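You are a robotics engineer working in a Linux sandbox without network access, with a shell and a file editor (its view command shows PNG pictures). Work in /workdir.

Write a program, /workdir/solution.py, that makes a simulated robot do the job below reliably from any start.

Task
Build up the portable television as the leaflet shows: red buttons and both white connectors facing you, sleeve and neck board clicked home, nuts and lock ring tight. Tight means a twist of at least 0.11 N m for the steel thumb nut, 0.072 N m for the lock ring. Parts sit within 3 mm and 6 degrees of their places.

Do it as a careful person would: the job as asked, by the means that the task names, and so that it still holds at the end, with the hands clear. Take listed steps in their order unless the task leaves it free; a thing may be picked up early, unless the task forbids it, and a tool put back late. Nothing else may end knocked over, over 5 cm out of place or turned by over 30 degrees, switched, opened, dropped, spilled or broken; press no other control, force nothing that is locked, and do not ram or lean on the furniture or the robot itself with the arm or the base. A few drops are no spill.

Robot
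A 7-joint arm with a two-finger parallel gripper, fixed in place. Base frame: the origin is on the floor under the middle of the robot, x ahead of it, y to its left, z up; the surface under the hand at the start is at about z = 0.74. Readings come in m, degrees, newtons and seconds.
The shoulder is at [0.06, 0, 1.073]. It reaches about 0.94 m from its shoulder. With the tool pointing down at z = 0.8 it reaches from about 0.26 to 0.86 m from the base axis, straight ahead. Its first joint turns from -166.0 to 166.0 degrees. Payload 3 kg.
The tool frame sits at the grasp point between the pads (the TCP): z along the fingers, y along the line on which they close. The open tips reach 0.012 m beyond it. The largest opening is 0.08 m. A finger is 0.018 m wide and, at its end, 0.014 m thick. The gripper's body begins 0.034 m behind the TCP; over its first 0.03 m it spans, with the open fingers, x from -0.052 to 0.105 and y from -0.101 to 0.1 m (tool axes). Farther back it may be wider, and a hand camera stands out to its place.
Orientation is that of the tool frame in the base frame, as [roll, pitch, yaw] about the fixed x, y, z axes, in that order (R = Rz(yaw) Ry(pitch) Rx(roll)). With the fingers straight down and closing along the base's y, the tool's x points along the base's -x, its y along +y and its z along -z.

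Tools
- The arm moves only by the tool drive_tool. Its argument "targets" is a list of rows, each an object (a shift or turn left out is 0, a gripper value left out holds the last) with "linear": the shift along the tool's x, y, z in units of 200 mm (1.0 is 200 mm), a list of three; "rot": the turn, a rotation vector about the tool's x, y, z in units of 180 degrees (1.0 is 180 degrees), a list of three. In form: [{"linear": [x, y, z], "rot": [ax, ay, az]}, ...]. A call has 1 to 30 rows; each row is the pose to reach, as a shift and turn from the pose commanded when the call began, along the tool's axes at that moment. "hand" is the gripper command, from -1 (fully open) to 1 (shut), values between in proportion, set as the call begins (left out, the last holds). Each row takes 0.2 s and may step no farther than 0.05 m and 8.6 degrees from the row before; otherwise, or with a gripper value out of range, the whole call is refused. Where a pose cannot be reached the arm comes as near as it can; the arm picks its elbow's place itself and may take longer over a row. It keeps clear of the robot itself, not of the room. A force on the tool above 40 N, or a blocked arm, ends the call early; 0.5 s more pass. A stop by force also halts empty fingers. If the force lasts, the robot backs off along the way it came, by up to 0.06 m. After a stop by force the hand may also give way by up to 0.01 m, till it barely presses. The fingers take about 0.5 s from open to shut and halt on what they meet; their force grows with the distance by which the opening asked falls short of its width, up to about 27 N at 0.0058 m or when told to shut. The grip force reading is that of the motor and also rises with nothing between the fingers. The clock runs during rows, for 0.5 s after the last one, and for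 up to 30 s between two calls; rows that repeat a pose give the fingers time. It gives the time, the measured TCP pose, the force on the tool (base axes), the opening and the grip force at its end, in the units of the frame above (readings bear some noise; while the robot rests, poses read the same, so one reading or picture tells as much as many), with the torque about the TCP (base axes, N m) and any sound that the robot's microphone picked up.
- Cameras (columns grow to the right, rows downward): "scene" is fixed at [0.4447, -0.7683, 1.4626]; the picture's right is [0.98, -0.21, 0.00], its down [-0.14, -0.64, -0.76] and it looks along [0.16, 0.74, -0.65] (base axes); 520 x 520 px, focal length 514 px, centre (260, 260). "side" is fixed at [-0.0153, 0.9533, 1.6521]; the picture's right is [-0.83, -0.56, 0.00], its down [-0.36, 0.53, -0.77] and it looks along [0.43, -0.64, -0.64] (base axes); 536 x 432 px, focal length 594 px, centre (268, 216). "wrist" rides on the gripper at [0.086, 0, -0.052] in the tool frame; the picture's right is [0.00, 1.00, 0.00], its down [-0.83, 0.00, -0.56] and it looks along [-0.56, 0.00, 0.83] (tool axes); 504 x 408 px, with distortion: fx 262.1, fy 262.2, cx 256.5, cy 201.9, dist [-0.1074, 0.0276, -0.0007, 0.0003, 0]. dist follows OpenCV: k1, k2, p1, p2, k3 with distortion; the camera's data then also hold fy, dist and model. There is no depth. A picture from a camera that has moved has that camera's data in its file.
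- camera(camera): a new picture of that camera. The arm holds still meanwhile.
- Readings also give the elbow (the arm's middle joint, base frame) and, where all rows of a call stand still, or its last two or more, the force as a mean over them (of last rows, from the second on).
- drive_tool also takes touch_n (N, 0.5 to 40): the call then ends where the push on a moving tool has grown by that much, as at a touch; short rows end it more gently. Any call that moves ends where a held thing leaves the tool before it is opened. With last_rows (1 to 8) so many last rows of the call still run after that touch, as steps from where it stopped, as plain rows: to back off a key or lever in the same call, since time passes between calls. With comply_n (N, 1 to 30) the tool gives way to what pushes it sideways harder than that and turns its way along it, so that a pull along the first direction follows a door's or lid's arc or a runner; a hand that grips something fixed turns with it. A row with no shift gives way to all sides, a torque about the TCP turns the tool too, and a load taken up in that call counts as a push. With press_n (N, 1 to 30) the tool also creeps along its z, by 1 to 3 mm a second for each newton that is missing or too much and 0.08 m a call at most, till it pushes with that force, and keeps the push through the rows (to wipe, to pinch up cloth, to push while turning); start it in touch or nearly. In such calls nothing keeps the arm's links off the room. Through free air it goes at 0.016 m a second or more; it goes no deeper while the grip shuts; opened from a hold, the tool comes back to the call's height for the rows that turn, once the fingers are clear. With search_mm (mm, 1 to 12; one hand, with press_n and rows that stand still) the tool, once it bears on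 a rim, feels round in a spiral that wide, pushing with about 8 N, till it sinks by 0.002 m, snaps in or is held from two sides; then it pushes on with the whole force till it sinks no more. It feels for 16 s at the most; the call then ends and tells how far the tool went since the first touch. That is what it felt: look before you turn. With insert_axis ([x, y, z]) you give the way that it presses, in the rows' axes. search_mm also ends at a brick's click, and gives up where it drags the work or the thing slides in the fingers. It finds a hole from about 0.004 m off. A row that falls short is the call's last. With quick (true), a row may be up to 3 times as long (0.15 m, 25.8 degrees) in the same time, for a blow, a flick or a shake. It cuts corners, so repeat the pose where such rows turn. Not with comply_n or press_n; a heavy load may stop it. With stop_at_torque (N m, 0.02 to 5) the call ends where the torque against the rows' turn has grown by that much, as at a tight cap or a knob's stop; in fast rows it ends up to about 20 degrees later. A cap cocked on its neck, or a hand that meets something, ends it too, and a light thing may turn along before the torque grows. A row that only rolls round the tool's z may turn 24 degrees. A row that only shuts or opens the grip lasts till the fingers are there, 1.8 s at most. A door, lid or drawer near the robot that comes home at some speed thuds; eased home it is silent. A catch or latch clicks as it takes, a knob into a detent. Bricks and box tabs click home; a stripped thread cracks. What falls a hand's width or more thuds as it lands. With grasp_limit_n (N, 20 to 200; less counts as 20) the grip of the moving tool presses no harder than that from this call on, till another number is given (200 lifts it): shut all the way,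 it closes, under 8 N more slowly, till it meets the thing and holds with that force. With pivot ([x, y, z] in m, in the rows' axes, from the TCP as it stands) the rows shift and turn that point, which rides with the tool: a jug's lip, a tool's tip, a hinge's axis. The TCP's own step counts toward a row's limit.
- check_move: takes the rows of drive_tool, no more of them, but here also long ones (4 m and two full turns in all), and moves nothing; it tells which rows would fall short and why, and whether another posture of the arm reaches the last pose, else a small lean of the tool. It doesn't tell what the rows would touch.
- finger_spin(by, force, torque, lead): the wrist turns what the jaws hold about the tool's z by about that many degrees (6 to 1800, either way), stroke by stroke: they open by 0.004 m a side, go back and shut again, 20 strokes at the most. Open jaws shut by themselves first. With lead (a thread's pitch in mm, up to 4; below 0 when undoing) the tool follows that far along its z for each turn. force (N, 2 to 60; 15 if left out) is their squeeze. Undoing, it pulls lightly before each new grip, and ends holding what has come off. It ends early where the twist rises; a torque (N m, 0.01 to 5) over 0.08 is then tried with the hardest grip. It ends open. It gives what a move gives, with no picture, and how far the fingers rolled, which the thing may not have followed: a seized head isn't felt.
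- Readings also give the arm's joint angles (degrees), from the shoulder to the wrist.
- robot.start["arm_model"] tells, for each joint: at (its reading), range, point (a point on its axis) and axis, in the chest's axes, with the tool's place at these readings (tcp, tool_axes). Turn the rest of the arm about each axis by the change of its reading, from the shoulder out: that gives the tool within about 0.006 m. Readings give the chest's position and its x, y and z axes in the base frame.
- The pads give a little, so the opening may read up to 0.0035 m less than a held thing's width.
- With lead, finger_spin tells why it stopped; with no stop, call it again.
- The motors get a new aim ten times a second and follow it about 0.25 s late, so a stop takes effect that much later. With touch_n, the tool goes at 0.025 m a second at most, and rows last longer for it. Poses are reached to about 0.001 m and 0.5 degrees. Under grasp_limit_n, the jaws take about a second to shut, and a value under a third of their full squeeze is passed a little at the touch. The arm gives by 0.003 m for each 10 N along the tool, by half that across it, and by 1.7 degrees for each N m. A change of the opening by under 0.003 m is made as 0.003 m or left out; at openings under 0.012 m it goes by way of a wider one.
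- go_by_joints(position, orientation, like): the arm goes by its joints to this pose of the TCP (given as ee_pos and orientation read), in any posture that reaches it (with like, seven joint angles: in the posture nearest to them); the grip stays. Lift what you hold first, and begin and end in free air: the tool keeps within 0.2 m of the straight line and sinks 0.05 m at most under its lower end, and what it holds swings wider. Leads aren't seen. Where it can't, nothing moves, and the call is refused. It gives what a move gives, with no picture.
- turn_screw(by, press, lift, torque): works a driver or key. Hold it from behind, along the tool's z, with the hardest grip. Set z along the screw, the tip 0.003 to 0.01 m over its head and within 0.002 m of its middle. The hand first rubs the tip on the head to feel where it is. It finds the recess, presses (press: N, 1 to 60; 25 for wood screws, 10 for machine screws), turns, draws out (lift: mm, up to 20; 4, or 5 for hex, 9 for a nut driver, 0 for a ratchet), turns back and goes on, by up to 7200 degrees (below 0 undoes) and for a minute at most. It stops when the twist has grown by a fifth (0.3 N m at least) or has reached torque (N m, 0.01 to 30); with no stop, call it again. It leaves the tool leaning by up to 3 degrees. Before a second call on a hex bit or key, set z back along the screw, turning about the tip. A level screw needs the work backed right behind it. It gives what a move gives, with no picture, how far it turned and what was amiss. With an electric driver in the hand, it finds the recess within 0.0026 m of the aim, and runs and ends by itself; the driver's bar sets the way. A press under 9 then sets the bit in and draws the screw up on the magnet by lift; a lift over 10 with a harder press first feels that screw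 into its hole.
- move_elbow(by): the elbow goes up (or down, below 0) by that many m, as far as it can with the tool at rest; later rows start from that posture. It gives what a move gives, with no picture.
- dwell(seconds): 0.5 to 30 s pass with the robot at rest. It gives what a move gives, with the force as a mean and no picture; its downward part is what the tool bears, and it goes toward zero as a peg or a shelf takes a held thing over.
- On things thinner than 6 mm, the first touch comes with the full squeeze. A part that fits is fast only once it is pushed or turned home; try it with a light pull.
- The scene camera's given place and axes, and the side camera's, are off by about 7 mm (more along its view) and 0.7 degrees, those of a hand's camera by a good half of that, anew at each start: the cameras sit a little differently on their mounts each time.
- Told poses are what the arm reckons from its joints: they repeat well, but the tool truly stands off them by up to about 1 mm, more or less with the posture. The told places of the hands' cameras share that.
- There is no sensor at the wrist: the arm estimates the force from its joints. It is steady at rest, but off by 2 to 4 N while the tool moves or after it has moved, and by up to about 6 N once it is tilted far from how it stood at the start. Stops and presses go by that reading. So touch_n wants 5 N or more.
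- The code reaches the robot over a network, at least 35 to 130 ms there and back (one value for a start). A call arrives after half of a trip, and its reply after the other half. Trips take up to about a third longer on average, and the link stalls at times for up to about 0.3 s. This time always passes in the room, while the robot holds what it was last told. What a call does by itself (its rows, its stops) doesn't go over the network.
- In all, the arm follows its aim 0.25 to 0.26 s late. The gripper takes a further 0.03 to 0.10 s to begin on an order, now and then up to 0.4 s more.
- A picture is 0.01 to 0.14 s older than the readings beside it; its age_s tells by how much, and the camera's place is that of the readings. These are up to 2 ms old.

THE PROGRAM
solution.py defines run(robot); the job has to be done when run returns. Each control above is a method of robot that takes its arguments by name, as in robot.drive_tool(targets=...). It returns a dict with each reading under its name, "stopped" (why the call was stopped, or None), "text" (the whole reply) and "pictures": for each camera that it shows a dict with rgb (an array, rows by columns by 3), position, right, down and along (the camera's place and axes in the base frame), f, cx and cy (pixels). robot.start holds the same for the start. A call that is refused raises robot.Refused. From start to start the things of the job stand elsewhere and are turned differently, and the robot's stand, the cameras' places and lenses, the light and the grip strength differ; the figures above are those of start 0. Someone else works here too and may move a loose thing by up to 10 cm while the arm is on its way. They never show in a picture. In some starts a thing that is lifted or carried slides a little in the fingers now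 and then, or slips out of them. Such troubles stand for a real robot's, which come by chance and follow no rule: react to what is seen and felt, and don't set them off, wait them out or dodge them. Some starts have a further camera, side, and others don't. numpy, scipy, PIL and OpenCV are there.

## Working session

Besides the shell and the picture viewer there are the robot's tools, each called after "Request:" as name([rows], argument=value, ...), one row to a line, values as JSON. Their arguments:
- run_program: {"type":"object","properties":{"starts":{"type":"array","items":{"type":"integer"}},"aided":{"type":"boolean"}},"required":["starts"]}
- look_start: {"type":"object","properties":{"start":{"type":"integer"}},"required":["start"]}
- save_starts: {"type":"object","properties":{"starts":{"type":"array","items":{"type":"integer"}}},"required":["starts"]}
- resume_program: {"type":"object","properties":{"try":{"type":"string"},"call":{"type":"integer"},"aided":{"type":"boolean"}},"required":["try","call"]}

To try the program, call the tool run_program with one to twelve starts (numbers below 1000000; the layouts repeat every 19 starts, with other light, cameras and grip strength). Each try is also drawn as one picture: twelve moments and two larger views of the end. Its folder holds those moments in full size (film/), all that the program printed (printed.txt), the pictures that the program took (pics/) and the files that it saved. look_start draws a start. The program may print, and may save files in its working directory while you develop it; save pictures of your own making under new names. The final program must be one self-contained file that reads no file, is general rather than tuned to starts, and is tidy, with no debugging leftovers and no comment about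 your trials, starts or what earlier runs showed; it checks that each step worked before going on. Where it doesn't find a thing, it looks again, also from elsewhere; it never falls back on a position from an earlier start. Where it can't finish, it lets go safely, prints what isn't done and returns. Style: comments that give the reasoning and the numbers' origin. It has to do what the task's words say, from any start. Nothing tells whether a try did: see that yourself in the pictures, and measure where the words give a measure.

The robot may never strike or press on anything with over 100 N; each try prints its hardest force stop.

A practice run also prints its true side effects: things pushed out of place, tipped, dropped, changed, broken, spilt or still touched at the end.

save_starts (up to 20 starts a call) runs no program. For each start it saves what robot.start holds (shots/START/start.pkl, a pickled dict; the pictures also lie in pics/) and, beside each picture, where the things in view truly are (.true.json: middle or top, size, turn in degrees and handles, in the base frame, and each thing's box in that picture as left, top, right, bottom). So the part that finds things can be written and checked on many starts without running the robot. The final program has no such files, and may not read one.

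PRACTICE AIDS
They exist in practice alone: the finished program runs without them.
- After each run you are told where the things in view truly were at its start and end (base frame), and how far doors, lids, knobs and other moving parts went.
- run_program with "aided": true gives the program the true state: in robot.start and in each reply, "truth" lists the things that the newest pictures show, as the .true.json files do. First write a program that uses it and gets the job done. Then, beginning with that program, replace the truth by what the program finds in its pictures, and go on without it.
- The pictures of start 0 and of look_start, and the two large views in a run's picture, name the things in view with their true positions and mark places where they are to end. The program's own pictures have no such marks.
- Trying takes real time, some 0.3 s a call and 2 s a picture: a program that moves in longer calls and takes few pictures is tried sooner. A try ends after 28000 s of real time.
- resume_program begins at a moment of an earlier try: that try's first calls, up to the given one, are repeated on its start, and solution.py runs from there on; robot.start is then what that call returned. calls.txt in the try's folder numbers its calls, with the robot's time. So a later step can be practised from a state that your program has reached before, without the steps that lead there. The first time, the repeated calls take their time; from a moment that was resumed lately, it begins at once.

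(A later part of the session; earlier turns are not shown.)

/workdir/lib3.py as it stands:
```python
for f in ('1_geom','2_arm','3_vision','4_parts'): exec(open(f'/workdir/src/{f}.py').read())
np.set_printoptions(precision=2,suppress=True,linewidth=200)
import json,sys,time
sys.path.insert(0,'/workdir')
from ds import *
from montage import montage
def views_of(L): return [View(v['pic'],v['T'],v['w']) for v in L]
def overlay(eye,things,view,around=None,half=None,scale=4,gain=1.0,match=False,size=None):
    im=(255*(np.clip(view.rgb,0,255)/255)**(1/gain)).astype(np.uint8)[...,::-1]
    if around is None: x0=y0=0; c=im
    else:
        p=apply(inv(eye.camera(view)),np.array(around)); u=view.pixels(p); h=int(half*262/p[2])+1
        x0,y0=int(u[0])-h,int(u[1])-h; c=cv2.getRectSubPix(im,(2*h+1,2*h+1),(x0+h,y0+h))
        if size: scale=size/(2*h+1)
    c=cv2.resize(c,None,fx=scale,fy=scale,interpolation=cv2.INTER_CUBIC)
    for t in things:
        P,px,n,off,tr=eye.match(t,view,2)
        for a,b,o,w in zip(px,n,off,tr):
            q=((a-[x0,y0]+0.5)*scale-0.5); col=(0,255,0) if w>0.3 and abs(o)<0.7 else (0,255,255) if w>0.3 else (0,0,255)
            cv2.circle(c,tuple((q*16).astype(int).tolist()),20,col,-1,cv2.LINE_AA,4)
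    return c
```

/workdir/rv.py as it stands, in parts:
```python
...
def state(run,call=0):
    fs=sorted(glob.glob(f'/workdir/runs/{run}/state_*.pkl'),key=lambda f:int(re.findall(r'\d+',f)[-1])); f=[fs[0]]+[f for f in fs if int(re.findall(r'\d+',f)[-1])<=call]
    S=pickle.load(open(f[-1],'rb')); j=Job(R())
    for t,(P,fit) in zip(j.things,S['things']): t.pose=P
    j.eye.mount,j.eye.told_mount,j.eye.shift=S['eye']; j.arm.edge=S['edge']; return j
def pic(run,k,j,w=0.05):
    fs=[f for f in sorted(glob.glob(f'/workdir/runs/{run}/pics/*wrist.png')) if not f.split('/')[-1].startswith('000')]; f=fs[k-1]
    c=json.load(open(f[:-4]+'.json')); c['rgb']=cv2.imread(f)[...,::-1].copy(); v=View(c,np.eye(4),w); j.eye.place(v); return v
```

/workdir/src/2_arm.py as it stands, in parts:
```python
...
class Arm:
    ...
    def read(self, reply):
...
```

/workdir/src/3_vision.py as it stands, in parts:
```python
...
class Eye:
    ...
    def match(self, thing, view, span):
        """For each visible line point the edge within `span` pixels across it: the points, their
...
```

```bash
cd /workdir && cat src/4_parts.py
```

```text
# ---------------------------------------------------------------- the things of the job
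# Sizes are in mm, as measured in close pictures. The set's frame has its origin under the neck, x away
# from the side with the buttons and y away from the speaker. Each part is given as it sits in the set.

STUDS = [(-50, -145.2), (50, -145.2)]
STUD_TIP, POST_TOP, PLUG_TOP = 20.4, 24.7, 232.1
RACK = pose((0.09, 0.04, 0.008))        # the button board's foot, on the peg board
PEG_LEVEL = 0.02                        # at which the rings lie on their pegs


def television():
    bezel = dict(size=(100, 147.3, 10.5), at=(-7.4, -37.5))
    solids = [Solid(0, 5, lines="", **bezel), Solid(4, 21, hole=(97, 144.3, 7.5), lines="f", **bezel),
              Solid(5, 54, (66, 84, 21), lines=""), Solid(54, 110, (65, 82, 21), top=29, lines=""),
              Solid(110, 150, 26, top=11, lines=""), Solid(150.3, 222.6, 11, lines="bs"), Solid(222.6, PLUG_TOP, 8)]
    for i, k in itertools.product(PAIR, PAIR):      # the tube's brass lugs on their pillars
        solids += [Solid(38.6, 40.1, (15.6, 8.2, 0), at=(68 * i, 85.1 * k), yaw=45 * i * k, lines="t"),
                   Solid(5, 38.6, 5.8, at=(76 * i, 93 * k), lines="s")]
    solids += [Solid(105, 121.5, (6.9, 4.9, 0), at=32 * heading(a), yaw=a, lines="f") for a in (0, 120, 240)]
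    for at in STUDS:
        solids += [Solid(5, 11.9, 7.9, at=at), Solid(11.9, STUD_TIP, 2.1, at=at, lines="fs")]
    solids += [Solid(5, POST_TOP, (4.6, 3.9, 0), at=(-92.1, 30.2 * k), lines="ts") for k in PAIR]
    return Thing("television", solids)


def peg_board():
    solids = [Solid(0, 8, (110, 100, 0), lines="t")]
    for at in itertools.product((-70, 10), (-70, 0, 70)):
        solids += [Solid(8, 20, 18, at=at, lines=""), Solid(20, 25, 13, at=at, lines="t")]
    return Thing("peg board", solids + [Solid(8, 28, (4.3, 4.5, 0), at=(90, 40 + 30 * k), lines="") for k in PAIR])


def leaflet():
    """The card with its prop, from the middle of its foot. It slopes by 60 degrees, and is found by
    the lines that part its pictures: three rows, and short pieces of the columns."""
    marks = [(s, 0, (0.5, 211, 0)) for s in (7, 101, 190)] + [(55, y, (10, 0.5, 0)) for y in (-211, -41, 121.5, 211)]
    marks += [(145, y * k, (10, 0.5, 0)) for y in (41, 121.5, 211) for k in PAIR]
    lines = [Solid(s * 0.866, s * 0.866 + 0.1, size, at=(s / 2 - 1, y), lines="t") for s, y, size in marks]
    return Thing("leaflet", [Solid(0, 285, (165, 216, 0), top=(1, 216, 0), at=(165, 0), lines="")] + lines)


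def tray():
    return Thing("tray", [Solid(0, 29.5, (74, 59, 6), hole=(72, 57, 4), lines="t")])


def wall():
    return Thing("wall", [Solid(0, 900, (100, 900, 0), at=(100, 0), lines="")])


class Thread:
    """`pitch` in mm. `turn`: the degrees from where the thread takes to just short of tight. `grip`: the TCP's height
    over the foot while turning (mm), at which the fingertips keep off what lies under it. `torque`: the twist to end with."""

    def __init__(self, pitch, turn, grip, torque):
        self.pitch, self.turn, self.grip, self.torque = pitch * MM, turn, grip * MM, torque


class Part(Thing):
    """A loose part. `seat`: where its foot ends in the set. `entry`: the height at which it meets its guide.
    `low`: how far down the hand brings it; from there it drops, or is pushed or screwed home.
    `grip`: the TCP's height over its foot, and the opening read there. `turns`: the hand's headings at
    which it can be gripped. `slack`: how far off its middle. `period`: the turn after which it looks the same, 0 if it is round.
    `tint`: a radius and height on its top, and the shares of red and blue there."""

    def __init__(self, name, solids, seat, low, grip, entry=PLUG_TOP, turns=range(0, 360, 15), slack=4,
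                 period=360, tint=None, thread=None, snaps=False):
        super().__init__(name, solids, period=period, tint=tint)
        self.seat, self.entry, self.low = pose(np.array(seat) * MM), entry * MM, low * MM
        self.grip, self.width = np.array(grip) * MM
        self.turns, self.slack = [turn % 360 for turn in turns], slack * MM
        self.thread, self.snaps = thread, snaps
        self.placed = None      # once it is on its guide for good: the tool's pose then, in the set's frame
        self.fitted = False


def loose_parts():
    """In the leaflet's order."""
    switches = [s for y in (-17, 0, 17) for s in (Solid(19.5, 26, (1.6, 3.9, 0), at=(-2.4, y), lines="ts"),
                                                  Solid(21, 24.5, (2, 1.7, 0), at=(-6, y), lines=""))]
    holes = [Solid(2, 2.01, 3.1, at=(x, 0), lines="t") for x, _ in STUDS]
    tabs = [Solid(0, 2.8, (5, 4, 0), at=(25 * k, 0), lines="t") for k in PAIR]
    tints = {"brown": (0.46, 0.24), "blue": (0.26, 0.42), "white": (0.34, 0.325)}
    return [
        Part("button board", [Solid(0, 40, (0.6, 30.1, 0), lines="fs")] + switches,
             (-92.1, 0, 4), 14, (40, 59.5), POST_TOP, turns=(0, 180)),
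        Part("speaker", [Solid(0, 2, (59, 25, 0), lines="t"), Solid(2, 15, (32, 22, 22), top=13, lines=""),
                         Solid(15, 27.7, 16.1, lines="ts")] + holes,
             (0, STUDS[0][1], 11.9), 11.9, (27, 33.3), STUD_TIP, period=180, tint=((8, 27.7), (0.4, 0.24))),
        *(Part("thumb nut", [Solid(0, 16.2, 9, hole=2.5, lines="t")],
               (*at, 13.7), 18, (17, 17), STUD_TIP, period=0, tint=((6, 16), (0.33, 0.33)),
               thread=Thread(0.8, 2120, 21.5, 0.16)) for at in STUDS),
        Part("degaussing loop", [Solid(2, 5, (77, 94.2, 35.6), hole=(68.2, 85.3, 26.8), lines="t")],
             (0, 0, 40), 40, (13.5, 7), period=180),
        Part("yoke", [Solid(0, 6, 36, lines="f"), Solid(6, 32.5, 34, top=21, lines=""), Solid(32.5, 40.5, 24.1),
                      Solid(40.5, 52.3, 15.4, hole=11.6, lines="ts"),
                      Solid(25, 34.3, (5.4, 12.9, 0), at=(-29.8, 0), lines="ts")],
             (0, 0, 121.6), 143.5, (58, 30.4), turns=range(0, 360, 45)),
        Part("clamp", [Solid(0, 10.2, 18.1, hole=15.8, lines="t"), Solid(1, 9, (4.1, 3.9, 0), at=(0, -22.1), lines="t")],
             (0, 0, 162), 184, (17.5, 34.8), turns=(45, 90, 135, 225, 270, 315)),
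        Part("sleeve", [Solid(0, 3.5, 18.8, lines="bs"), Solid(3.5, 29.5, 13.5, hole=11.6, lines="ts")],
             (0, 0, 174), 174, (30, 27.5), period=0, tint=((16, 3.5), (0.32, 0.34)), snaps=True),
        *(Part(colour + " ring", [Solid(0, 3, 21.1, hole=14.8, lines="t")] + tabs, (0, 0, 177.5 + 3 * k), 192.5, (9.5, 41),
               turns=(0, 180), period=180, tint=((18, 3), tints[colour]))
          for k, colour in enumerate(colour for colour in tints for _ in PAIR)),
        Part("lock ring", [Solid(0, 10.7, 20.2, hole=14.9)],
             (0, 0, 195.4), 198, (15.5, 39.1), period=0, tint=((17.5, 10.7), (0.48, 0.255)),
             thread=Thread(1.5, 960, 15.5, 0.15)),
        Part("neck board", [Solid(0, 12.4, 12, lines=""), Solid(12.4, 14, (25.9, 25.9, 0), lines="t"),
                            Solid(14, 22.8, (3.5, 11, 0), at=(-20.6, 0))],
             (0, 0, 222), 222, (15, 50.8), turns=(0, 90, 180, 270), slack=15, tint=((12, 14), (0.21, 0.315)), snaps=True)]
```

```bash
cd /workdir && sed -n 1,270p src/5_job.py
```

```text
# ---------------------------------------------------------------- the job

# Camera places (x, y) and hand headings, 0.4 m over the table: a round about the middle of the arm's
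# reach, so that what the tube hides in one picture shows in others.
ROUND = [(0.46, 0.28, 80), (0.42, 0.03, 90), (0.42, -0.27, 90), (0.42, -0.55, 70), (0.52, -0.36, 0),
         (0.72, -0.42, 90), (0.70, -0.10, -80), (0.70, 0.18, -80), (0.62, 0.45, -60), (0.52, 0.22, 0)]
BENCH, BENCH_HALF = pose((0.6, -0.03, TABLE)), (0.38, 0.58)
SQUARE = range(-30, 31, 3)              # headings at which the big things may stand
MOUNT = (4, 4, 4, 0.5, 0.5, 0.5)        # by how much the hand camera's told place is off
BACK = pose((0, 0, -0.05))              # from a grip to the look before it
FAR, NEAR = 0.12, 0.3                   # share of its lines on edges from which a thing counts as seen

# Offsets (mm, along the tool's x and y) at which a part is tried again after it has caught on its guide.
# The guides have 0.75 to 1 mm of play, and the pads centre a part along y but not along x.
FEELING = [(0, 0), (0.8, 0), (-0.8, 0), (0, 0.8), (0, -0.8), (1.6, 0), (-1.6, 0),
           (0.9, 0.9), (-0.9, -0.9), (0.9, -0.9), (-0.9, 0.9), (2.4, 0), (-2.4, 0)]

LOOP_END, LOOP_SIDE = 0.09, 0.073       # from the loop's middle to the rods of its short and long sides
# The TCP's y and z in the set's frame (mm), and the hand's lean, as it lays the loop: 7 mm or more off the neck.
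LANYARD = [(-110, 430, 0), (-110, 256, 0), (0, 256, 10), (38, 256, 25), (44, 210, 36), (48, 165, 42),
           (65, 135, 43), (81, 100, 41), (87, 78, 38)]


def hand_yaw(T):
    return yaw_of(T @ tool_pose((0, 0, 0), 0))


class Job:
    def __init__(self, robot):
        self.robot, self.arm = robot, Arm(robot)
        self.set, self.pegs, self.parts = television(), peg_board(), loose_parts()
        self.loop = next(part for part in self.parts if part.name == "degaussing loop")
        self.leaflet, self.tray, self.wall = leaflet(), tray(), wall()
        self.things = self.arm.things
        self.things += [self.set, self.pegs, *self.parts, self.leaflet, self.tray, self.wall]
        self.eye = Eye(self.things)

    # ---- looking

    def look(self):
        self.arm.read(self.robot.dwell(seconds=0.5))        # the arm still settles after a fast move
        view = View(self.robot.camera(camera="wrist")["pictures"]["wrist"], self.arm.pose, self.arm.opening)
        if self.eye.mount is not None:
            self.eye.place(view)
        return view

    def look_round(self, turn):
        """Pictures of the whole bench. Until the set is found, anything may stand anywhere, as high as it."""
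        unknown = [Thing("unknown", [Solid(0, 245, (400, 800, 0))], BENCH)] * (self.set.pose is None)
        self.things += unknown
        views = []
        try:
            for x, y, yaw in ROUND:
                self.arm.travel(tool_pose((x, y, TABLE + 0.4), yaw + turn, 10) @ pose((-0.086, 0, 0.052)))
                views.append(self.look())
        finally:
            for thing in unknown:
                self.things.remove(thing)
        return views

    def look_round_neck(self):
        """Pictures from four sides of the neck. Errors of the camera's mount turn with the hand, the set
        does not, so both can be told apart; and the arm stands as it will when it puts parts there."""
        poses = [self.set.pose @ tool_pose((0, 0, 0.27), yaw) for yaw in (-90, 0, 90, 170)]
        self.arm.travel(*poses)
        views = []
        for T in poses:
            self.arm.roll(T)
            views.append(self.look())
        return views

    def put_set(self, at):
        self.set.pose = at
        for part in self.parts:
            if part.placed is not None:
                part.pose = at @ part.seat

    def fit_set(self, views, spans, mount=(0,) * 6):
        sure = self.eye.fit(self.set, views, (5, 5, 0, 0, 0, 1), spans, mount)
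        self.put_set(self.set.pose)
        return sure

    def survey(self, turn=0):
        """Find the set, what stands about it, and the parts that are still loose."""
        eye, last = self.eye, self.set.pose
        views = self.look_round(turn)
        mount = MOUNT if last is None else (0,) * 6
        if last is None:
            eye.settle(views)
        fits = []
        for guess in [next(eye.guesses(self.set, views, BENCH, BENCH_HALF, 0.006, SQUARE))] + [last] * (last is not None):
            self.put_set(guess)
            fits.append((self.fit_set(views, (10, 7, 5, 3, 2), mount), self.set.pose))
        sure, at = max(fits, key=lambda fit: fit[0])
        self.put_set(at if sure > FAR else last)
        if sure <= FAR:
            raise Trouble("the set is not to be seen")
        if last is None:
            self.find_fixtures(views)
        views += self.look_round_neck()
        self.fit_set(views, (4, 3, 2, 1.5), mount)
        self.find_parts([part for part in self.parts if part.placed is None], views)

    def find_fixtures(self, views):
        """The peg board, and what the arm has to keep off: leaflet, tray, the table's edge and the wall."""
        eye = self.eye
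        behind = moved(self.set.pose, (0.26, 0, 0)), (0.14, 0.5)
        for thing, area in ((self.pegs, (BENCH, BENCH_HALF)), (self.leaflet, behind), (self.tray, (BENCH, (0.38, 0.7)))):
            thing.pose = next(g for g in eye.guesses(thing, views, *area, 0.004, SQUARE) if eye.vacant(thing, g))
            eye.fit(thing, views, (5, 5, 0, 0, 0, 2), (5, 3, 2))
        across = eye.plan(views, BENCH, (125, 100), 0.004, None)[..., 0].mean(0)
        x = BENCH[0, 3] + np.arange(-125, 126) * 0.004
        self.arm.edge = x[np.argmax(across * (x < 0.35))]
        self.wall.pose = pose((x[np.argmax(across * (x > 0.97))], 0, TABLE))

    def find_parts(self, parts, views):
        """Large parts first, and the white rings before the paler-edged ones, so that no part takes the
        clear lines of another for its own."""
        for part in parts:
            part.pose = None
        for part in sorted(parts, key=lambda p: max(s.radius for s in p.solids))[::-1]:
            if part.name == "button board":     # seen from above it is only a line; the look before the grip checks it
                part.pose = self.pegs.pose @ RACK
                continue
            on_peg = part.period and part.name.endswith("ring")
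            if on_peg and self.eye.find(part, views, raised(self.pegs.pose, PEG_LEVEL), 0.11, tries=6) > FAR:
                continue
            if self.eye.find(part, views, BENCH, BENCH_HALF, tries=4) < FAR:
                part.pose = None

    def see(self, part):
        """A close look at where the part was last seen. Gives how far it lies from there (mm)."""
        last, view, leeway = part.pose, self.look(), (3, 3, 0, 0, 0, 5 * bool(part.period))
        sure = self.eye.track(part, view, leeway, [(*4 * heading(a), 0, 0, 0) for a in range(0, 360, 60)])
        if part.period:
            sure = self.eye.track(part, view, leeway, [(0, 0, 0, 0, 0, turn) for turn in (-24, -12, 12, 24)])
        if sure < NEAR:
            raise Trouble("it is not where it was")
        return norm(apply(part.pose, part.skin) - apply(last, part.skin)).max() / MM

    # ---- taking

    def seats(self, part, grasp, gap=2):
        """Tool poses at which the part is as low in its seat as the hand is to bring it, best first."""
        low = raised(self.set.pose @ part.seat, part.low - part.seat[2, 3])
        down = np.array([low @ pose(yaw=yaw) @ inv(grasp) for yaw in range(0, 360, part.period or 15)])
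        best = 40 if part.period else 120       # a round part may have to be turned, clockwise
        for T in sorted(down[self.arm.hand_room(down, part.width + 8 * MM, self.parts) > gap * MM],
                        key=lambda T: abs(wrap(hand_yaw(T) - best))):
            if self.arm.posture(raised(T, part.entry + 0.012 - part.low), T) is not None:
                yield T

    def grips(self, part, at, shapes):
        """Of grips given as (heading, tilt, slide off the middle, cost), those that the hand can reach on
        the part if it lies at `at`, best first: the tool pose in the part's frame, and the opening.
        Leaning fingers reach lower with their corners, so their TCP keeps 17 mm over the table."""
        grips = np.array([tool_pose(UP * max(part.grip, 0.017 * bool(tilt)) + heading(yaw) * slide, yaw, tilt)
                          for yaw, tilt, slide, _ in shapes])
        way = [at @ grips @ pose((0, 0, -back)) for back in (0, 0.025, 0.05)] + [pose(UP * 0.03) @ at @ grips]
        options = []
        for spare in (16, 8):
            opening = min(part.width + spare * MM, 0.078)
            room = np.min([self.arm.hand_room(T, opening, [part]) for T in way], axis=0) / MM
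            options += [(cost + 2 * max(0, 12 - r) - spare / 2 + 0.02 * abs(hand_yaw(at @ G) - 40), G, opening)
                        for (yaw, _, _, cost), G, r in zip(shapes, grips, room) if r > 2 and (spare == 16 or yaw in part.turns)]
        for _, G, opening in sorted(options, key=lambda o: o[0]):
            if self.arm.posture(at @ G @ BACK, at @ G, raised(at @ G, 0.04)) is not None:
                yield G, opening

    def direct_grip(self, part, at):
        """An upright, square grip with which the part can go straight to its seat, or None."""
        grips = self.grips(part, at, [(yaw, 0, 0, 15 * bool(part.period and yaw % 90)) for yaw in part.turns])
        return next((g for g in grips if next(self.seats(part, inv(g[0])), None) is not None), None)

    def any_grip(self, part):
        """A grip that will do to fetch the part out of a far or tight place: leaning, askew or off its middle."""
        skews = {(yaw + skew) % 360: abs(skew) for skew in (15, -15, 0) for yaw in part.turns}
        shapes = [(yaw, tilt, slide, abs(tilt) + skew + 20 * bool(slide)) for yaw, skew in skews.items()
                  for tilt in (0, 10, -10, 20, -20, 25, 30, 35, 40, 45) for slide in (0, part.slack)]
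        for grip in self.grips(part, part.pose, shapes):
            return grip
        raise Trouble("the hand cannot get at it")

    def pick(self, part):
        """Lift the part. True if the grip suits its seat."""
        arm = self.arm
        for _ in range(3):
            direct = self.direct_grip(part, part.pose)
            G, opening = direct or self.any_grip(part)
            arm.fingers(opening)
            arm.travel(part.pose @ G @ BACK, part.pose @ G, raised(part.pose @ G, 0.04))
            if self.see(part) < 5:
                break
        self.grip(part, G)
        arm.line(raised(arm.aim, 0.01), step=0.005)
        arm.line(raised(arm.aim, 0.03))
        return direct is not None

    def grip(self, part, G):
        """Go on to the tool pose G on the part and shut the fingers; they draw it to the middle between them."""
        arm, T = self.arm, part.pose @ G
        arm.line(T @ pose((0, 0, -0.025)))
        if not arm.line(T, touch_n=10):
            raise Trouble("the fingers met something")
        arm.fingers(0, grasp_limit_n=200)
        if not -3 * MM < arm.opening - part.width < 10 * MM:
            raise Trouble("the fingers did not get it")
        arm.load, arm.grasp = part, inv(arm.pose) @ part.pose
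        arm.grasp[1, 3] = inv(G)[1, 3]

    def release(self, spare=8):
        self.arm.load = None
        self.arm.fingers(self.arm.opening + spare * MM)

    def put_down(self, part):
        """Stand the held part on a free place before the set, turned so that it can be gripped upright."""
        arm, grasp = self.arm, self.arm.grasp
        places = np.array([(x, y, TABLE + 0.01) for x in (0.4, 0.43, 0.46) for y in np.arange(-0.4, 0.41, 0.04)])
        room = np.min([t.distance(places, 0.2) for t in self.things if t.pose is not None and t is not part], axis=0)
        for place in places[np.argsort(norm(places - (0.44, part.pose[1, 3], TABLE)) * 0.1 - np.minimum(room, 0.11))[:8]]:
            hands = [pose(place - UP * 0.01, yaw) @ inv(grasp) for yaw in range(0, 360, 15)]
            # So near the robot, fingers that point away from it would fold the wrist through its straight line.
            for T in sorted(hands, key=lambda T: 500 * T[0, 2] + abs(wrap(hand_yaw(T) - 40))):
                at = T @ grasp
                if (arm.hand_room(np.array([T, T @ BACK]), part.width + 0.016).min() > 3 * MM
                        and arm.posture(raised(T, 0.04), T, T @ BACK) is not None and self.direct_grip(part, at)):
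                    arm.travel(raised(T, 0.04), T, T @ BACK)
                    arm.line(raised(T, 0.008))
                    arm.line(raised(T, -1 * MM), step=0.002, touch_n=6)
                    self.release(12)
                    part.pose = at
                    arm.line(arm.aim @ BACK)
                    return
        raise Trouble("there is no free place to put it down")

    def take(self, part):
        for _ in range(3):
            if self.pick(part):
                return
            self.put_down(part)
        raise Trouble("it cannot be gripped upright")

    # ---- putting

    def bring(self, part):
        """Carry the part over its seat and see how it sits in the fingers. Gives the tool pose at the seat."""
        arm = self.arm
        T = next(self.seats(part, arm.grasp, gap=0), None)
        if T is None:
            raise Trouble("it cannot reach its seat in this grip")
        seated = T @ arm.grasp
        arm.travel(raised(T, part.entry + 0.012 - part.low), T)
        view = self.look()
        slides = [(3 * k, 0, 0, 0, 0, 0) for k in PAIR] + [(0, 0, 0, 0, 0, 10 * k) for k in PAIR if part.period]
        self.eye.track(part, view, (1, 0.3, 1, 0, 0, 3 * bool(part.period)), slides, arm.pose)
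        arm.grasp = inv(view.hand.pose) @ part.pose
        return seated @ inv(arm.grasp)

    def lower(self, part, T):
        """Feel the part down its guide to the tool pose T."""
        arm = self.arm
        above = part.entry - part.low
        for x, y in FEELING:
            tried = T @ pose((x * MM, y * MM, 0))
            arm.line(raised(tried, above + 3 * MM))
            arm.line(tried, step=0.002, touch_n=6)
            above = arm.pose[2, 3] - T[2, 3]
            if above < 3.5 * MM and (not part.thread or self.start_thread(part)):
                return
            above = max(above, 3.5 * MM)
```

```bash
cd /workdir && sed -n 271,524p src/5_job.py
```

```text
            arm.line(raised(arm.aim, T[2, 3] + above + 3 * MM - arm.aim[2, 3]))
        raise Trouble("it does not go down to its seat")

    def stroke(self, part):
        """The hand's headings in the set's frame from and to which it can turn the part, the present one within them."""
        arm = self.arm
        now = hand_yaw(inv(self.set.pose) @ arm.aim)
        yaws = now + np.arange(-130, 131, 2)
        hands = np.array([self.set.pose @ part.seat @ tool_pose(UP * part.thread.grip, yaw) for yaw in yaws])
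        barred = arm.hand_room(hands, part.width + 8 * MM, self.parts) < 6 * MM
        barred |= np.abs(arm.q[0, 6] + now - yaws - LIMITS[6].mean()) > np.ptp(LIMITS[6]) / 2 - 20
        first = min([now + 110, *yaws[barred & (yaws > now)] - 2])
        return first, now, max([first - 160, *yaws[barred & (yaws < now)] + 2])

    def start_thread(self, part):
        """Give the held part a first turn. True if it then stands a light pull: the arm gives by 0.4 mm
        a newton, so the hand stays behind if the part is fast, and 2.5 mm do not lift the set."""
        arm = self.arm
        _, now, last = self.stroke(part)
        start = arm.aim
        arm.roll(raised(start, -0.5 * MM - part.thread.pitch * (now - last) / 360) @ pose(yaw=now - last))
        down = arm.pose[2, 3]
        arm.line(raised(arm.aim, down + 2.5 * MM - arm.aim[2, 3]))
        fast = arm.pose[2, 3] - down < 1.2 * MM
        if fast:
            arm.line(raised(arm.aim, -2.5 * MM))
            part.thread.turn -= now - last
        else:
            arm.roll(raised(start, 4 * MM))
        return fast

    def click(self):
        """Push until the part snaps in. The arm gives by 0.5 mm a newton here, and the catches take 18 N."""
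        arm = self.arm
        for _ in range(10):
            if "snap" in arm.text:
                return
            if arm.force[2] > 30:
                break
            arm.line(raised(arm.aim, -0.002))
        raise Trouble("it did not click")

    def screw(self, part):
        """Turn the part home stroke by stroke, then on until it takes its torque. The long strokes of
        finger_spin would swing the hand into the tube, so it only does the last bit, where it feels the twist."""
        arm, thread = self.arm, part.thread
        first, _, last = self.stroke(part)

        def hand(yaw):
            return self.set.pose @ part.seat @ tool_pose(UP * (thread.grip + thread.pitch * thread.turn / 360), yaw)

        self.release(6)
        while thread.turn > 10:
            stroke = min(first - last, thread.turn)
            arm.roll(hand(last + stroke))
            arm.fingers(0, grasp_limit_n=20)
            if abs(arm.opening - part.width) > 3 * MM:
                raise Trouble("it is not on its thread")
            thread.turn -= stroke
            arm.roll(hand(last))
            self.release(6)
        for _ in range(15):
            arm.roll(hand(first))
            arm.read(self.robot.finger_spin(by=float(min(first - last - 20, 85)), force=10, torque=thread.torque))
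            arm.aim = arm.pose
            if "rose to the torque" in arm.text:
                return
        raise Trouble("it does not get tight")

    def in_seat(self, part):
        """Whether the picture shows the part in its seat. The set is loose; if it has shifted, it is measured anew."""
        views, last = [self.look()], self.set.pose
        self.fit_set(views, (6, 4, 3, 2))
        shift = norm(apply(self.set.pose, self.set.skin) - apply(last, self.set.skin)).max()
        self.put_set(last)
        if shift > 2.5 * MM:
            self.fit_set(self.look_round_neck(), (10, 7, 5, 3, 2, 1.5))
        seat = part.pose
        sure = self.eye.fit(part, views, (1, 1, 2, 2, 2, 4 * bool(part.period)), (4, 3, 2, 1.5))
        off, part.pose = untwist(inv(seat) @ part.pose), seat
        return sure > 0.22 and norm(off[:3]) < 3 and norm(off[3:5]) < 5

    def take_again(self, part):
        """Go back to a part that was let go on its guide. True if it needs the hand, which then holds it as before."""
        arm, T = self.arm, self.set.pose @ part.placed
        arm.fingers(part.width + 8 * MM)
        arm.travel(raised(T, 0.05), T)
        if not part.thread and self.in_seat(part):
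            return False
        part.placed, part.pose = None, T @ arm.grasp
        self.grip(part, inv(arm.grasp))
        return True

    def mount(self, part):
        arm = self.arm
        if part.placed is None:
            self.take(part)
            self.lower(part, self.bring(part))
            if part.snaps:
                self.click()
        elif not self.take_again(part):
            return
        part.placed = inv(self.set.pose) @ arm.aim
        if part.thread:
            self.screw(part)
        else:
            self.release()
        arm.line(raised(arm.aim, 0.05))
        if not self.in_seat(part):
            raise Trouble("it is not in its seat")

    # ---- the loop

    def drag_way(self, loop):
        """The grip on a short side of the loop, and the tool poses by which it is dragged until that
        side stands 0.04 m out over the table's edge: of the ways the arm can go, the clearest and straightest."""
        arm, ways = self.arm, []
        for side, y in itertools.product(PAIR, (0.41, 0.35, 0.47)):
            G = tool_pose((0, side * LOOP_END, loop.grip), 90 * side - 90)
            start = loop.pose @ G
            halfway = moved(start, (arm.edge + 0.16, y - 0.05, TABLE) - loop.pose[:3, 3])
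            way = [raised(T, 0.01) for T in (start, halfway, tool_pose((arm.edge - 0.04, y, TABLE + loop.grip), 75))]
            path = np.array([start] + [T for A, B in zip(way, way[1:]) for T in between(A, B, 0.02, 8)])
            rod = apply(raised(np.eye(4), -0.01) @ path @ inv(G), loop.skin)
            gap = np.minimum(arm.room(rod, np.zeros(len(loop.skin)), [loop]), arm.hand_room(path, 0.025, [loop]))
            turn = abs(wrap(hand_yaw(start) - 75))
            ways.append((turn + 300 * abs(y - 0.41) + 2e4 * np.maximum(0, 0.012 - gap).sum(), G, way))
        for _, G, way in sorted(ways, key=lambda way: way[0]):
            if arm.posture(raised(way[0], 0.08), raised(way[0], -0.01), *way) is not None:
                return G, way
        raise Trouble("the hand cannot get at it")

    def drag(self, loop):
        """Off the bare table the fingertips only just catch the 8 mm rod, and it rolls out of them as the loop
        droops. So drag it until it overhangs the table's edge, where it can be taken deep in the pads' groove."""
        arm = self.arm
        arm.fingers(0.025)
        for _ in range(3):
            G, way = self.drag_way(loop)
            arm.travel(raised(way[0], 0.08), loop.pose @ G, *way)
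            if self.see(loop) < 8:
                break
        self.grip(loop, G)
        arm.line(raised(arm.aim, 0.01))
        arm.line(*way[1:], step=0.03)
        arm.line(raised(arm.aim, -0.009))
        self.release(17)
        loop.pose = way[-1] @ inv(raised(G, 0.01))
        arm.line(raised(arm.aim, 0.09))
        self.see(loop)

    def lay(self, loop):
        """Take the loop by its overhanging side, leaning by 40 degrees as the hand has to beside the neck,
        and lay it over the neck like a lanyard: far side first, the hand close by the neck."""
        arm = self.arm
        side = min(PAIR, key=lambda side: side * loop.pose[0, 1])
        far = pose((0, -side * LOOP_END, 0.004), 90 * side)
        grips = [far @ pose(tilt=-rise) @ pose((2 * LOOP_END, 0, 0), 0, 40) @ tool_pose((0, 0, 0), -90) for rise in (0, 20, 40)]
        arc = [loop.pose @ G for G in grips]
        arm.travel(loop.pose @ tool_pose((0, side * LOOP_END, 0.04), 90 * side - 90), arc[0] @ pose((0, 0, -0.025)), *arc)
        self.grip(loop, grips[0])
        arm.line(*arc[1:], raised(arc[-1], 0.1))
        path = [self.set.pose @ twist([0, y, z, -lean, 0, 0]) @ tool_pose((0, 0, 0), 0) for y, z, lean in LANYARD]
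        arm.travel(*path)
        arm.line(*path[1:3], step=0.03)
        loop.placed = inv(self.set.pose) @ path[-1]     # from here on it is round the neck
        arm.line(*path[3:], step=0.03)
        self.release(15)
        arm.line(arm.aim @ BACK)

    def press_rod(self, loop, side):
        """Feel with shut fingers for the loop's rod on one side of the tube, and give its height over its
        seat. The rod may have come to rest on the tube's rim, 54 mm high; then it is wiped off outwards."""
        arm = self.arm

        def hand(out, z):
            reach = LOOP_END if side % 180 else LOOP_SIDE
            lean = {0: -20, 180: -10}.get(side, 0)      # on the long sides an upright hand would touch the tube
            return self.set.pose @ tool_pose(heading(side) * (reach + out * MM) + UP * (z + 12) * MM, side + 180, lean)

        arm.travel(hand(0, 90), hand(6, 44))
        if arm.line(hand(0, 57), step=0.003, touch_n=5):
            arm.line(hand(6, 57))
        else:
            arm.line(moved(arm.aim, (hand(6, 0) - hand(0, 0))[:3, 3]), step=0.002)
        arm.line(hand(6, 42), step=0.002, touch_n=6)
        height = arm.pose[2, 3] - hand(6, 48)[2, 3]
        arm.line(hand(6, 90))
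        return height

    def mount_loop(self, loop):
        """Black on the dark shell, a loop that hangs on the tube's rim looks like one that is down on
        the lugs. So it is checked by touch: on its short sides, and if one is high, on all."""
        if loop.placed is None:
            self.drag(loop)
            self.lay(loop)
        self.arm.fingers(0)
        self.fit_set(self.look_round_neck(), (10, 7, 5, 3, 2, 1.5))
        for sides in ((90, -90), (180, 0, 90, -90)):
            heights = np.array([self.press_rod(loop, side) for side in sides])
            if np.abs(heights).max() < 3 * MM:
                return
        if heights.max() < -3 * MM:
            loop.placed = None
        raise Trouble("it is not down on the lugs")

    # ---- the whole

    def let_go(self):
        """Empty the hand without dropping anything, and draw it back."""
        arm = self.arm
        if arm.load and arm.load.placed is not None:
            arm.load = None
        if arm.load and arm.load is not self.loop:
            with contextlib.suppress(Trouble):
                return self.put_down(arm.load)
        with contextlib.suppress(Trouble):
            if arm.load:
                arm.line(raised(arm.aim, TABLE + 0.014 - arm.aim[2, 3]), touch_n=6)
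        with contextlib.suppress(Trouble):
            self.release()
            arm.line(arm.aim @ BACK)

    def build(self):
        """Mount the parts in the leaflet's order. After any trouble, empty the hand and look at everything
        anew, from other sides than before. Gives up after a few troubles with the same part."""
        known = False
        for part in self.parts:
            for attempt in range(5):
                try:
                    if not known:
                        self.survey((0, 25, -25)[attempt % 3])
                        known = True
                    if part.pose is None:
                        raise Trouble("it is not to be seen")
                    if not part.fitted:
                        (self.mount_loop if part is self.loop else self.mount)(part)
                    part.fitted = True
                    break
                except Trouble as trouble:
                    print(f"{part.name}: {trouble}")
                    self.let_go()
                    known = False
            else:
                return


def run(robot):
    job = Job(robot)
    job.build()
    with contextlib.suppress(Trouble):
        job.arm.line(raised(job.arm.aim, 0.08))
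    left = [part.name for part in job.parts if not part.fitted]
    print("Not done: " + ", ".join(left) if left else "The television is built up.")
```

```bash
cd /workdir && sed -n 112,175p src/1_geom.py; cat src/dev.py; cat an.py; cat rv.py; cat tmp/t6.py; cat build.py
```

```text
        return norm(np.maximum(u, 0)) + np.minimum(u.max(-1), 0) - corner

    def outline(self, size, z):
        """Points round an outline at the height z, each with the outline's direction (n x 2 x 3)."""
        a, b, corner = size
        pieces = np.cumsum([0] + [np.pi / 2 * corner, 2 * (a - corner), np.pi / 2 * corner, 2 * (b - corner)] * 2)
        count = 2 * int(2 * np.sqrt(pieces[-1] / MM))
        s = (np.arange(count) + 0.5) / count * pieces[-1]
        phi = np.interp(s, pieces, np.pi / 2 * np.array([0, 1, 1, 2, 2, 3, 3, 4, 4]))
        normals = np.c_[np.cos(phi), np.sin(phi), 0 * phi]
        x = np.interp(s, pieces, (a - corner) * np.array([1, 1, -1, -1, -1, -1, 1, 1, 1]))
        y = np.interp(s, pieces, (b - corner) * np.array([1, 1, 1, 1, -1, -1, -1, -1, 1]))
        points = apply(self.frame, np.c_[x, y, z + 0 * x] + corner * normals)
        return np.stack([points, np.cross(UP, normals) @ self.frame[:3, :3].T], 1)

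    def edges(self, eye):
        """Its lines as seen from `eye`: the rims, and the sides where the view grazes them."""
        found = [rim for key in "tb" if key in self.lines for rim in self.rims[key]]
        if "f" in self.lines:
            rim = self.rims["t"][0]
            found.append(rim[np.cross(rim[:, 1], eye - rim[:, 0])[:, 2] > 0])
        if "s" in self.lines:
            phi = np.radians(np.arange(1, 360, 2))
            n = np.c_[np.cos(phi), np.sin(phi), 0 * phi]
            low, high = (np.sign(n) * (size - size[2]) + n * size[2] + UP * z
                         for size, z in ((self.low, self.z0), (self.high, self.z1)))
            facing = dot(np.cross(np.cross(UP, n), high - low), apply(self.back, eye) - low)[:, 0] > 0
            count = int(1.5 * np.sqrt((self.z1 - self.z0) / MM))
            for k in np.flatnonzero(facing != np.roll(facing, 1)):
                a, b = apply(self.frame, np.array([low[k], high[k]]))
                points = np.linspace(a, b, count + 2)[1:-1]
                found.append(np.stack([points, 0 * points + (b - a) / norm(b - a)], 1))
        return found

    def hides(self, points, eye):
        """Which points it hides from `eye`. Lines on its own skin count as seen."""
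        p = apply(self.back, points)
        ray = apply(self.back, eye) - p
        first, last = np.clip(np.sort((np.array([self.z0, self.z1]) - p[:, 2:]) / ray[:, 2:]), 0, 1).T
        nearest = np.clip(-dot(p[:, :2], ray[:, :2])[:, 0] / norm(ray[:, :2]) ** 2, first, last)
        hidden = ((last - first) * norm(ray) > 0.1 * MM) & (norm(p[:, :2] + nearest[:, None] * ray[:, :2]) < self.radius)
        if hidden.any():
            s = p[hidden, None] + np.c_[np.linspace(first, last, 5).T, nearest][hidden, :, None] * ray[hidden, None]
            size = self.low + (s[..., 2:] - self.z0) / (self.z1 - self.z0) * (self.high - self.low)
            inside = self.flat_distance(s, size).min(1) < -0.05 * MM
            hidden[hidden] = inside if self.hole is None else inside & (self.flat_distance(s, self.hole).max(1) > 0.05 * MM)
        return hidden

    def distance(self, points):
        """Signed distance of points (in the frame of the thing) from the surface."""
        p = apply(self.back, points)
        share = np.clip((p[..., 2:] - self.z0) / (self.z1 - self.z0), 0, 1)
        side = self.flat_distance(p, self.low + share * (self.high - self.low)) * self.steep
        if self.hole is not None:
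            side = np.maximum(side, -self.flat_distance(p, self.hole))
        end = np.maximum(self.z0 - p[..., 2], p[..., 2] - self.z1)
        return np.hypot(np.maximum(side, 0), np.maximum(end, 0)) + np.minimum(np.maximum(side, end), 0)


class Thing:
    """Solids at a pose (None until it is found). Its origin is the middle of its foot."""

    def __init__(self, name, solids, at=None, period=360, tint=None):
        self.name, self.solids, self.pose, self.period, self.tint = name, solids, at, period, tint
# ---------------------------------------------------------------- development only
import pickle, time, traceback, os
np.set_printoptions(precision=1, suppress=True, linewidth=200)
NAMES={'oval speaker':'speaker','deflection yoke':'yoke','magnet sleeve':'sleeve','yoke clamp':'clamp','steel thumb nut':'thumb nut','purity ring':'brown ring','four-pole ring':'blue ring','six-pole ring':'white ring'}
LOG=open('log.txt','w')
class Spy:
    def __init__(s,robot): s.r=robot; s.start=robot.start; s.Refused=robot.Refused; s.n=0; s.t=0; s.pics=0; s.truth=[]
    def __getattr__(s,name):
        def call(**k):
            r=getattr(s.r,name)(**k); s.n+=1; s.t=r.get('time',s.t)
            if name=='drive_tool' and len(k['targets'])==1 and -0.02<k['targets'][0]['linear'][2]<-0.005: RISE[0]=r['ee_pos'][2]-s.z
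            if 'ee_pos' in r: s.z=r['ee_pos'][2]
            if name=='camera': s.pics+=1; s.truth=r.get('truth') or []
            odd=[l[:150].replace('the force on the tool changed by as much as was asked','touch').split('; the commanded')[0].split('(the read')[0] for l in r['text'].split('\n') if l.startswith(('heard','stopped')) or 'left the tool' in l or 'short' in l]
            if odd and name!='camera': say('     *',name,odd,np.array(r['ee_pos'])*1000,np.array(r['wrist_force']))
            return r
        return call
SPY=None; RISE=[0]
def say(*a): print('[%d p%d %.0fs]'%(SPY.n,SPY.pics,SPY.t),*a,file=LOG,flush=True)
def true_of(job,part,frame=None,axes=None):
    L=[t for t in SPY.truth if NAMES.get(t['name'],t['name'])==part.name]
    if not L or part.pose is None: return ''
    t=min(L,key=lambda t:norm(np.array([*t['centre'][:2],t['foot_top_z'][0]])-part.pose[:3,3]))
    P=pose((*t['centre'][:2],t['foot_top_z'][0]),t['yaw'])@pose((-0.004*('clamp' in t['name']),0.0037*('button' in t['name']),0),90)
    d=untwist(inv(frame if frame is not None else part.pose)@P)
    if axes is not None: d[:3]=axes[:3,:3].T@part.pose[:3,:3]@d[:3]
    return 'true %s yaw %.0f tilt %s'%(d[:3],wrap(d[5],part.period) if part.period else 0,[v for k,v in t.items() if 'tilt' in k or 'lean' in k][0])
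def run(robot):
    global SPY
    SPY=Spy(robot); job=Job(SPY); views=[]
    look0=job.look
    def look():
        views[:]=[look0()]; return views[0]
    job.look=look
    fit0,find0=job.eye.fit,job.eye.find; deep=[0]
    def find(thing,V,*a,**k):
        deep[0]+=1; last=thing.pose
        try: s=find0(thing,V,*a,**k)
        finally: deep[0]-=1
        say('  find',thing.name,len(V),'%.2f'%s,None if thing.pose is None else untwist(thing.pose if last is None else inv(last)@thing.pose)[[0,1,2,5]],true_of(job,thing) if len(V)<3 else ''); return s
    def fit(thing,V,*a,**k):
        last=thing.pose; s=fit0(thing,V,*a,**k)
        if not deep[0]:
            about=k.get('about'); about=last if about is None else about
            say('  fit',thing.name,len(V),'%.2f'%s,untwist(inv(about)@thing.pose@inv(last)@about),true_of(job,thing,last) if isinstance(thing,Part) else '')
        return s
    track0=job.eye.track
    def track(thing,V,lee,shifts,about=None):
        deep[0]+=1; last=thing.pose
        try: s=track0(thing,V,lee,shifts,about)
        finally: deep[0]-=1
        about=last if about is None else about
        say('  track',thing.name,'%.2f'%s,untwist(inv(about)@thing.pose@inv(last)@about),true_of(job,thing,axes=None if about is last else about)); return s
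    job.eye.find,job.eye.fit,job.eye.track=find,fit,track
    def wrap_method(name):
        f=getattr(job,name)
        def g(*a,**k):
            if name in ('mount','mount_loop','put_down','let_go','survey'): say(' >',name.replace('_loop',''),*[x.name for x in a if isinstance(x,Thing)])
            try:
                p0=job.arm.pose; r=f(*a,**k)
                if name=='press_rod': say('  < rod',a[1],'%.1f'%(r/MM))
                if name=='start_thread': say('  < thread',r,job.arm.force,'rise %.1f'%(RISE[0]/MM))
                return r
            except Trouble as e:
                say(' !!',name,e); raise
            finally:
                if name in('grip','lower','click'): say('  <',name,'w %.1f'%(job.arm.opening/MM),'F',job.arm.force,'yaw %.0f tilt %.0f'%(hand_yaw(job.arm.pose),tilt_of(job.arm.pose@tool_pose((0,0,0),0))),'' if not job.arm.load else 'foot %s'%untwist(inv(job.set.pose)@job.arm.load.pose)[:3])
                if name in('mount','mount_loop','survey'): save()
        setattr(job,name,g)
    def save():
        S=dict(things=[(t.pose,getattr(t,'placed',None)) for t in job.things],eye=(job.eye.mount,job.eye.told_mount,job.eye.shift),edge=job.arm.edge,aim=job.arm.aim)
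        pickle.dump(S,open('state_%d.pkl'%SPY.n,'wb'))
    for name in 'survey mount mount_loop grip put_down lower click let_go press_rod start_thread'.split():
        if hasattr(job,name): wrap_method(name)
    if CONFIG.get('state'):
        survey0=job.survey
        def restore(turn=0):
            job.survey=survey0
            S=pickle.load(open(CONFIG['state'],'rb'))
            for t,(P,f) in zip(job.things,S['things']): t.pose,t.fitted,t.placed=P,bool(np.any(f)),(f if isinstance(f,np.ndarray) else np.eye(4) if f else None)
            job.eye.mount,job.eye.told_mount,job.eye.shift=S['eye']; job.arm.edge,job.arm.aim=S['edge'],S['aim']
        job.survey=restore
    for name in ('mount','mount_loop'):
        setattr(job,name,lambda part,f=getattr(job,name): f(part) if job.parts.index(part) in CONFIG.get('only',range(99)) else None)
    if CONFIG.get('exp'): exec(open(CONFIG['exp']).read(),globals())
    try: (globals().get('main') or (lambda j: j.build()))(job)
    except Exception: traceback.print_exc(file=LOG); LOG.flush(); print(traceback.format_exc()[-120:])
    final(job); print('end %.0f s, %d pictures'%(SPY.t,SPY.pics))
def final(job):
    if not SPY.truth or CONFIG.get('exp'): return
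    L={}
    for v in range(2):
        job.arm.travel(job.set.pose@tool_pose((0,-0.04,0.36),(-90,90)[v])); job.look()
        for t in SPY.truth: L[t['name'],tuple(t['centre'])]=t
    SPY.truth=list(L.values())
    for p in job.parts:
        if p.placed is not None:
            p.pose=job.set.pose@p.seat; say('END',p.name,true_of(job,p))
"""anomalies of a run, compactly"""
import sys,re,glob
import numpy as np
def nums(s): return [float(x) for x in re.findall(r'-?\d+\.?\d*',s)]
for d in sorted(glob.glob(f'/workdir/runs/{sys.argv[1]}*')):
    print('==',d.split('/')[-1]); cur=''; out=[]; catches=0; low={}; stage=''
    for l in open(d+'/log.txt'):
        l=re.sub(r' +',' ',l.rstrip()).replace('[ ','[').replace(' ]',']').replace('-0. ','0 ').replace('0. ','0 ').replace('0.]','0]').replace('drive_tool ','').replace("stopped in row ","r")
        head,_,b=l.partition('] '); head=head[1:].rsplit(' ',1)[0]
        say=lambda x: print(' ',head,cur[:6],x[:135])
        if b.startswith('> mount'): cur=b[8:]; catches=0; stage='pick'
        elif b.startswith('> put_down'): pass
        elif b.startswith('!!') and 'mount' in b or b.startswith('!! surv') or b.startswith('!! put'): say(b)
        elif b.startswith('*'):
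            if 'touch' in b and 'limit' not in b: catches+=1
            elif 'snap' in b or 'rose to the torque' in b: pass
            else: say(b)
        elif b.startswith('< lower'):
            if catches>2: say('catches %d %s'%(catches,b))
        elif b.startswith('< grip'): catches=0
        elif b.startswith(('track','fit','END')):
            m=re.match(r'(track|fit|END) ([a-z ]+?) (?:(\d+) )?(?:(\d\.\d\d) \[(.*?)\])? ?(?:true \[(.*?)\] yaw (\S+) tilt (\S+))?$',b)
            if not m: continue
            kind,name,n,s,x,t,yaw,tilt=m.groups(); x=np.array(nums(x or '0 0 0 0 0 0')); t=np.array(nums(t or '0 0 0'))
            if name in('television','peg board','leaflet','tray'):
                if name=='television' and n=='4' and np.abs(x).max()>0.7: say(b)
                continue
            bad=np.abs(t).max()>(2.2 if 'loop' not in name or kind=='END' else 4) or abs(float(yaw or 0))>3 or float(tilt or 0)>2.5
            if kind!='END': bad|=float(s)<0.3 or (kind=='fit' and np.abs(x).max()>2.5)
            if bad: say(b)
        elif not l.startswith('['): print(l[:150])
"""look at a run's pictures offline"""
exec(open('/workdir/lib3.py').read()); exec(open('/workdir/src/5_job.py').read())
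import pickle,glob,re
class R:
    start={'orientation':[180,0,180],'ee_pos':[0.4,0,1.1],'joint angles':[0]*7,'opening':0.08,'wrist_force':[0,0,0],'torque':[0,0,0]}
def state(run,call=0):
    fs=sorted(glob.glob(f'/workdir/runs/{run}/state_*.pkl'),key=lambda f:int(re.findall(r'\d+',f)[-1])); f=[fs[0]]+[f for f in fs if int(re.findall(r'\d+',f)[-1])<=call]
    S=pickle.load(open(f[-1],'rb')); j=Job(R())
    for t,(P,fit) in zip(j.things,S['things']): t.pose=P
    j.eye.mount,j.eye.told_mount,j.eye.shift=S['eye']; j.arm.edge=S['edge']; return j
def pic(run,k,j,w=0.05):
    fs=[f for f in sorted(glob.glob(f'/workdir/runs/{run}/pics/*wrist.png')) if not f.split('/')[-1].startswith('000')]; f=fs[k-1]
    c=json.load(open(f[:-4]+'.json')); c['rgb']=cv2.imread(f)[...,::-1].copy(); v=View(c,np.eye(4),w); j.eye.place(v); return v
exec(open('/workdir/rv.py').read())
import os
for d in sorted(glob.glob('runs/039*')+glob.glob('runs/042*')):
    run=d.split('/')[1]; out=[]; last=None; stage=0
    for l in open(d+'/log.txt'):
        if '> mount' in l: stage=0; c0=int(l[1:].split()[0])
        if '< grip' in l: stage+=1
        if 'put_down' in l: stage+=1
        m=re.match(r'\[(\d+) p(\d+) .*track (yoke|clamp|neck board) .* yaw (\S+)',l)
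        if not m or stage%2 or m[2]==last: continue
        last=m[2]; j=state(run,c0); part=next(p for p in j.parts if p.name==m[3]); part.square=m[3]=='neck board'
        v=pic(run,int(m[2]),j,part.width+0.016); j.things[:]=[part]
        if stage:
            G=v.hand.pose@inv(BACK); part.pose=pose((*G[:2,3],TABLE),hand_yaw(G))
        p0=part.pose; j.eye.track(part,v,(3,3,0,0,0,5*part.square),[(*4*heading(a),0,0,0) for a in range(0,360,60)]); lead=j.eye.aim(part,[v])
        rel=yaw_of(inv(p0)@part.pose); side=wrap(yaw_of(part.pose)+(-90 if m[3]=='clamp' else 180)-hand_yaw(v.hand.pose)-180)
        out.append('%s%s %.0f(%s) at%.0f L%.0f'%(m[3][0],'*'*(stage>0),rel,m[4],side,lead))
    print(run[-4:],' | '.join(out))
import sys
parts=[open(f'/workdir/src/{f}.py').read().rstrip('\n') for f in ('0_head','1_geom','2_arm','3_vision','4_parts','5_job')]
s=parts[0]+'\n'+'\n\n\n'.join(parts[1:])+'\n'
if len(sys.argv)>1: s+='\n\nCONFIG=dict(%s)\n'%sys.argv[1]+open('/workdir/src/dev.py').read()
open('/workdir/solution.py','w').write(s)
```

```bash
cd /workdir && python3 tmp/t6.py; grep -n "yoke" runs/042_start1913/log.txt | cut -c1-200
```

```text
1900 y -147(-1) at-12 L3 | y* -24(0) at-24 L0 | c -3(0) at57 L4 | c* -57(-12) at33 L1 | n 0(-0) at-0 L31 | n* 90(-0) at90 L21
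1901 
1906 y 0(1) at-135 L2 | c -0(-0) at135 L3 | n -2(-0) at-92 L28
1910 y -0(0) at-45 L14 | y* 90(1) at90 L10 | c -0(1) at135 L4 | n -0(-0) at-0 L29
1902 y 0(0) at90 L10 | c 24(1) at69 L0 | c* -90(0) at0 L2 | n -0(0) at180 L25
1903 y -0(0) at-105 L0 | y* 156(0) at156 L1 | c -153(1) at-38 L1 | n -0(0) at171 L10 | n* 90(0) at90 L4
1904 y 150(-0) at-30 L0 | c 0(3) at-180 L0 | n 0(-0) at90 L24
1909 y 0(-0) at-0 L20 | c 3(-2) at-177 L0 | n -0(-0) at180 L27
1913 y 57(55) at-33 L14 | c 0(1) at-0 L2 | n -0(0) at90 L25 | n* 91(-1) at91 L25
1914 y 0(-0) at-0 L24 | c 0(-0) at-0 L5 | n 0(-1) at0 L29
1915 y 0(0) at-90 L12 | c -3(0) at177 L1 | n -0(0) at-75 L35 | n* -4(-0) at-4 L5 | n* -90(-0) at-90 L26
1917 y 0(1) at45 L10 | y* 66(0) at66 L0 | c -0(1) at180 L1 | n 0(-0) at90 L20
10:[43 p14 55s]   find yoke 14 0.44 [752.4 404.8 740.  -28.5] 
85:[389 p32 589s]  > mount yoke
86:[394 p33 596s]   track yoke 0.58 [0.1 0.2 0.  0.  0.  1.1] true [-0.1  1.2  0. ] yaw 55 tilt 0
87:[394 p33 596s]   track yoke 0.58 [-0.  -0.   0.   0.   0.   1.2] true [-0.1  1.2  0. ] yaw 54 tilt 0
89:[403 p34 607s]   track yoke 0.39 [-0.2  0.2  0.2 -0.  -0.  -0.1] true [-0.7 -0.4  0.2] yaw 55 tilt 0
92:[410 p35 622s]   fit yoke 1 0.46 [ 0.2 -0.1  0.6  0.2  0.3 -2.5] true [1.1 0.2 0.4] yaw 54 tilt 0
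192:[685 p69 994s] END yoke true [1.1 0.2 0.4] yaw 54 tilt 0
```

```bash
cd /workdir && cat > tmp/t7.py <<'E'
exec(open('/workdir/rv.py').read())
import os
rows={'yoke':[], 'clamp':[]}
for d in sorted(glob.glob('runs/039*')+glob.glob('runs/042*')):
    run=d.split('/')[1]; last=None; stage=0; seen=set()
    for l in open(d+'/log.txt'):
        m=re.match(r'\[(\d+) p(\d+) .*(track|fit) (yoke|clamp) .* yaw (\S+)',l)
        if '> mount' in l: c0=int(l[1:].split()[0])
        if not m or m[2]==last: continue
        last=m[2]
        j=state(run,c0); v=pic(run,int(m[2]),j)
        im=v.rgb[110:330,146:366]
        im=cv2.putText(np.ascontiguousarray(np.clip(255*(im/255)**0.6,0,255).astype(np.uint8)),run[-4:]+' p'+m[2],(2,12),0,0.4,(255,255,0))
        rows[m[4]].append(im)
for k,L in rows.items():
    L=L[:28]; L+=[L[0]*0]*(-len(L)%7)
    cv2.imwrite(f'tmp/{k}.png',np.vstack([np.hstack(L[i:i+7]) for i in range(0,len(L),7)])[...,::-1])
E
python3 tmp/t7.py
```

```text
(no output)
```

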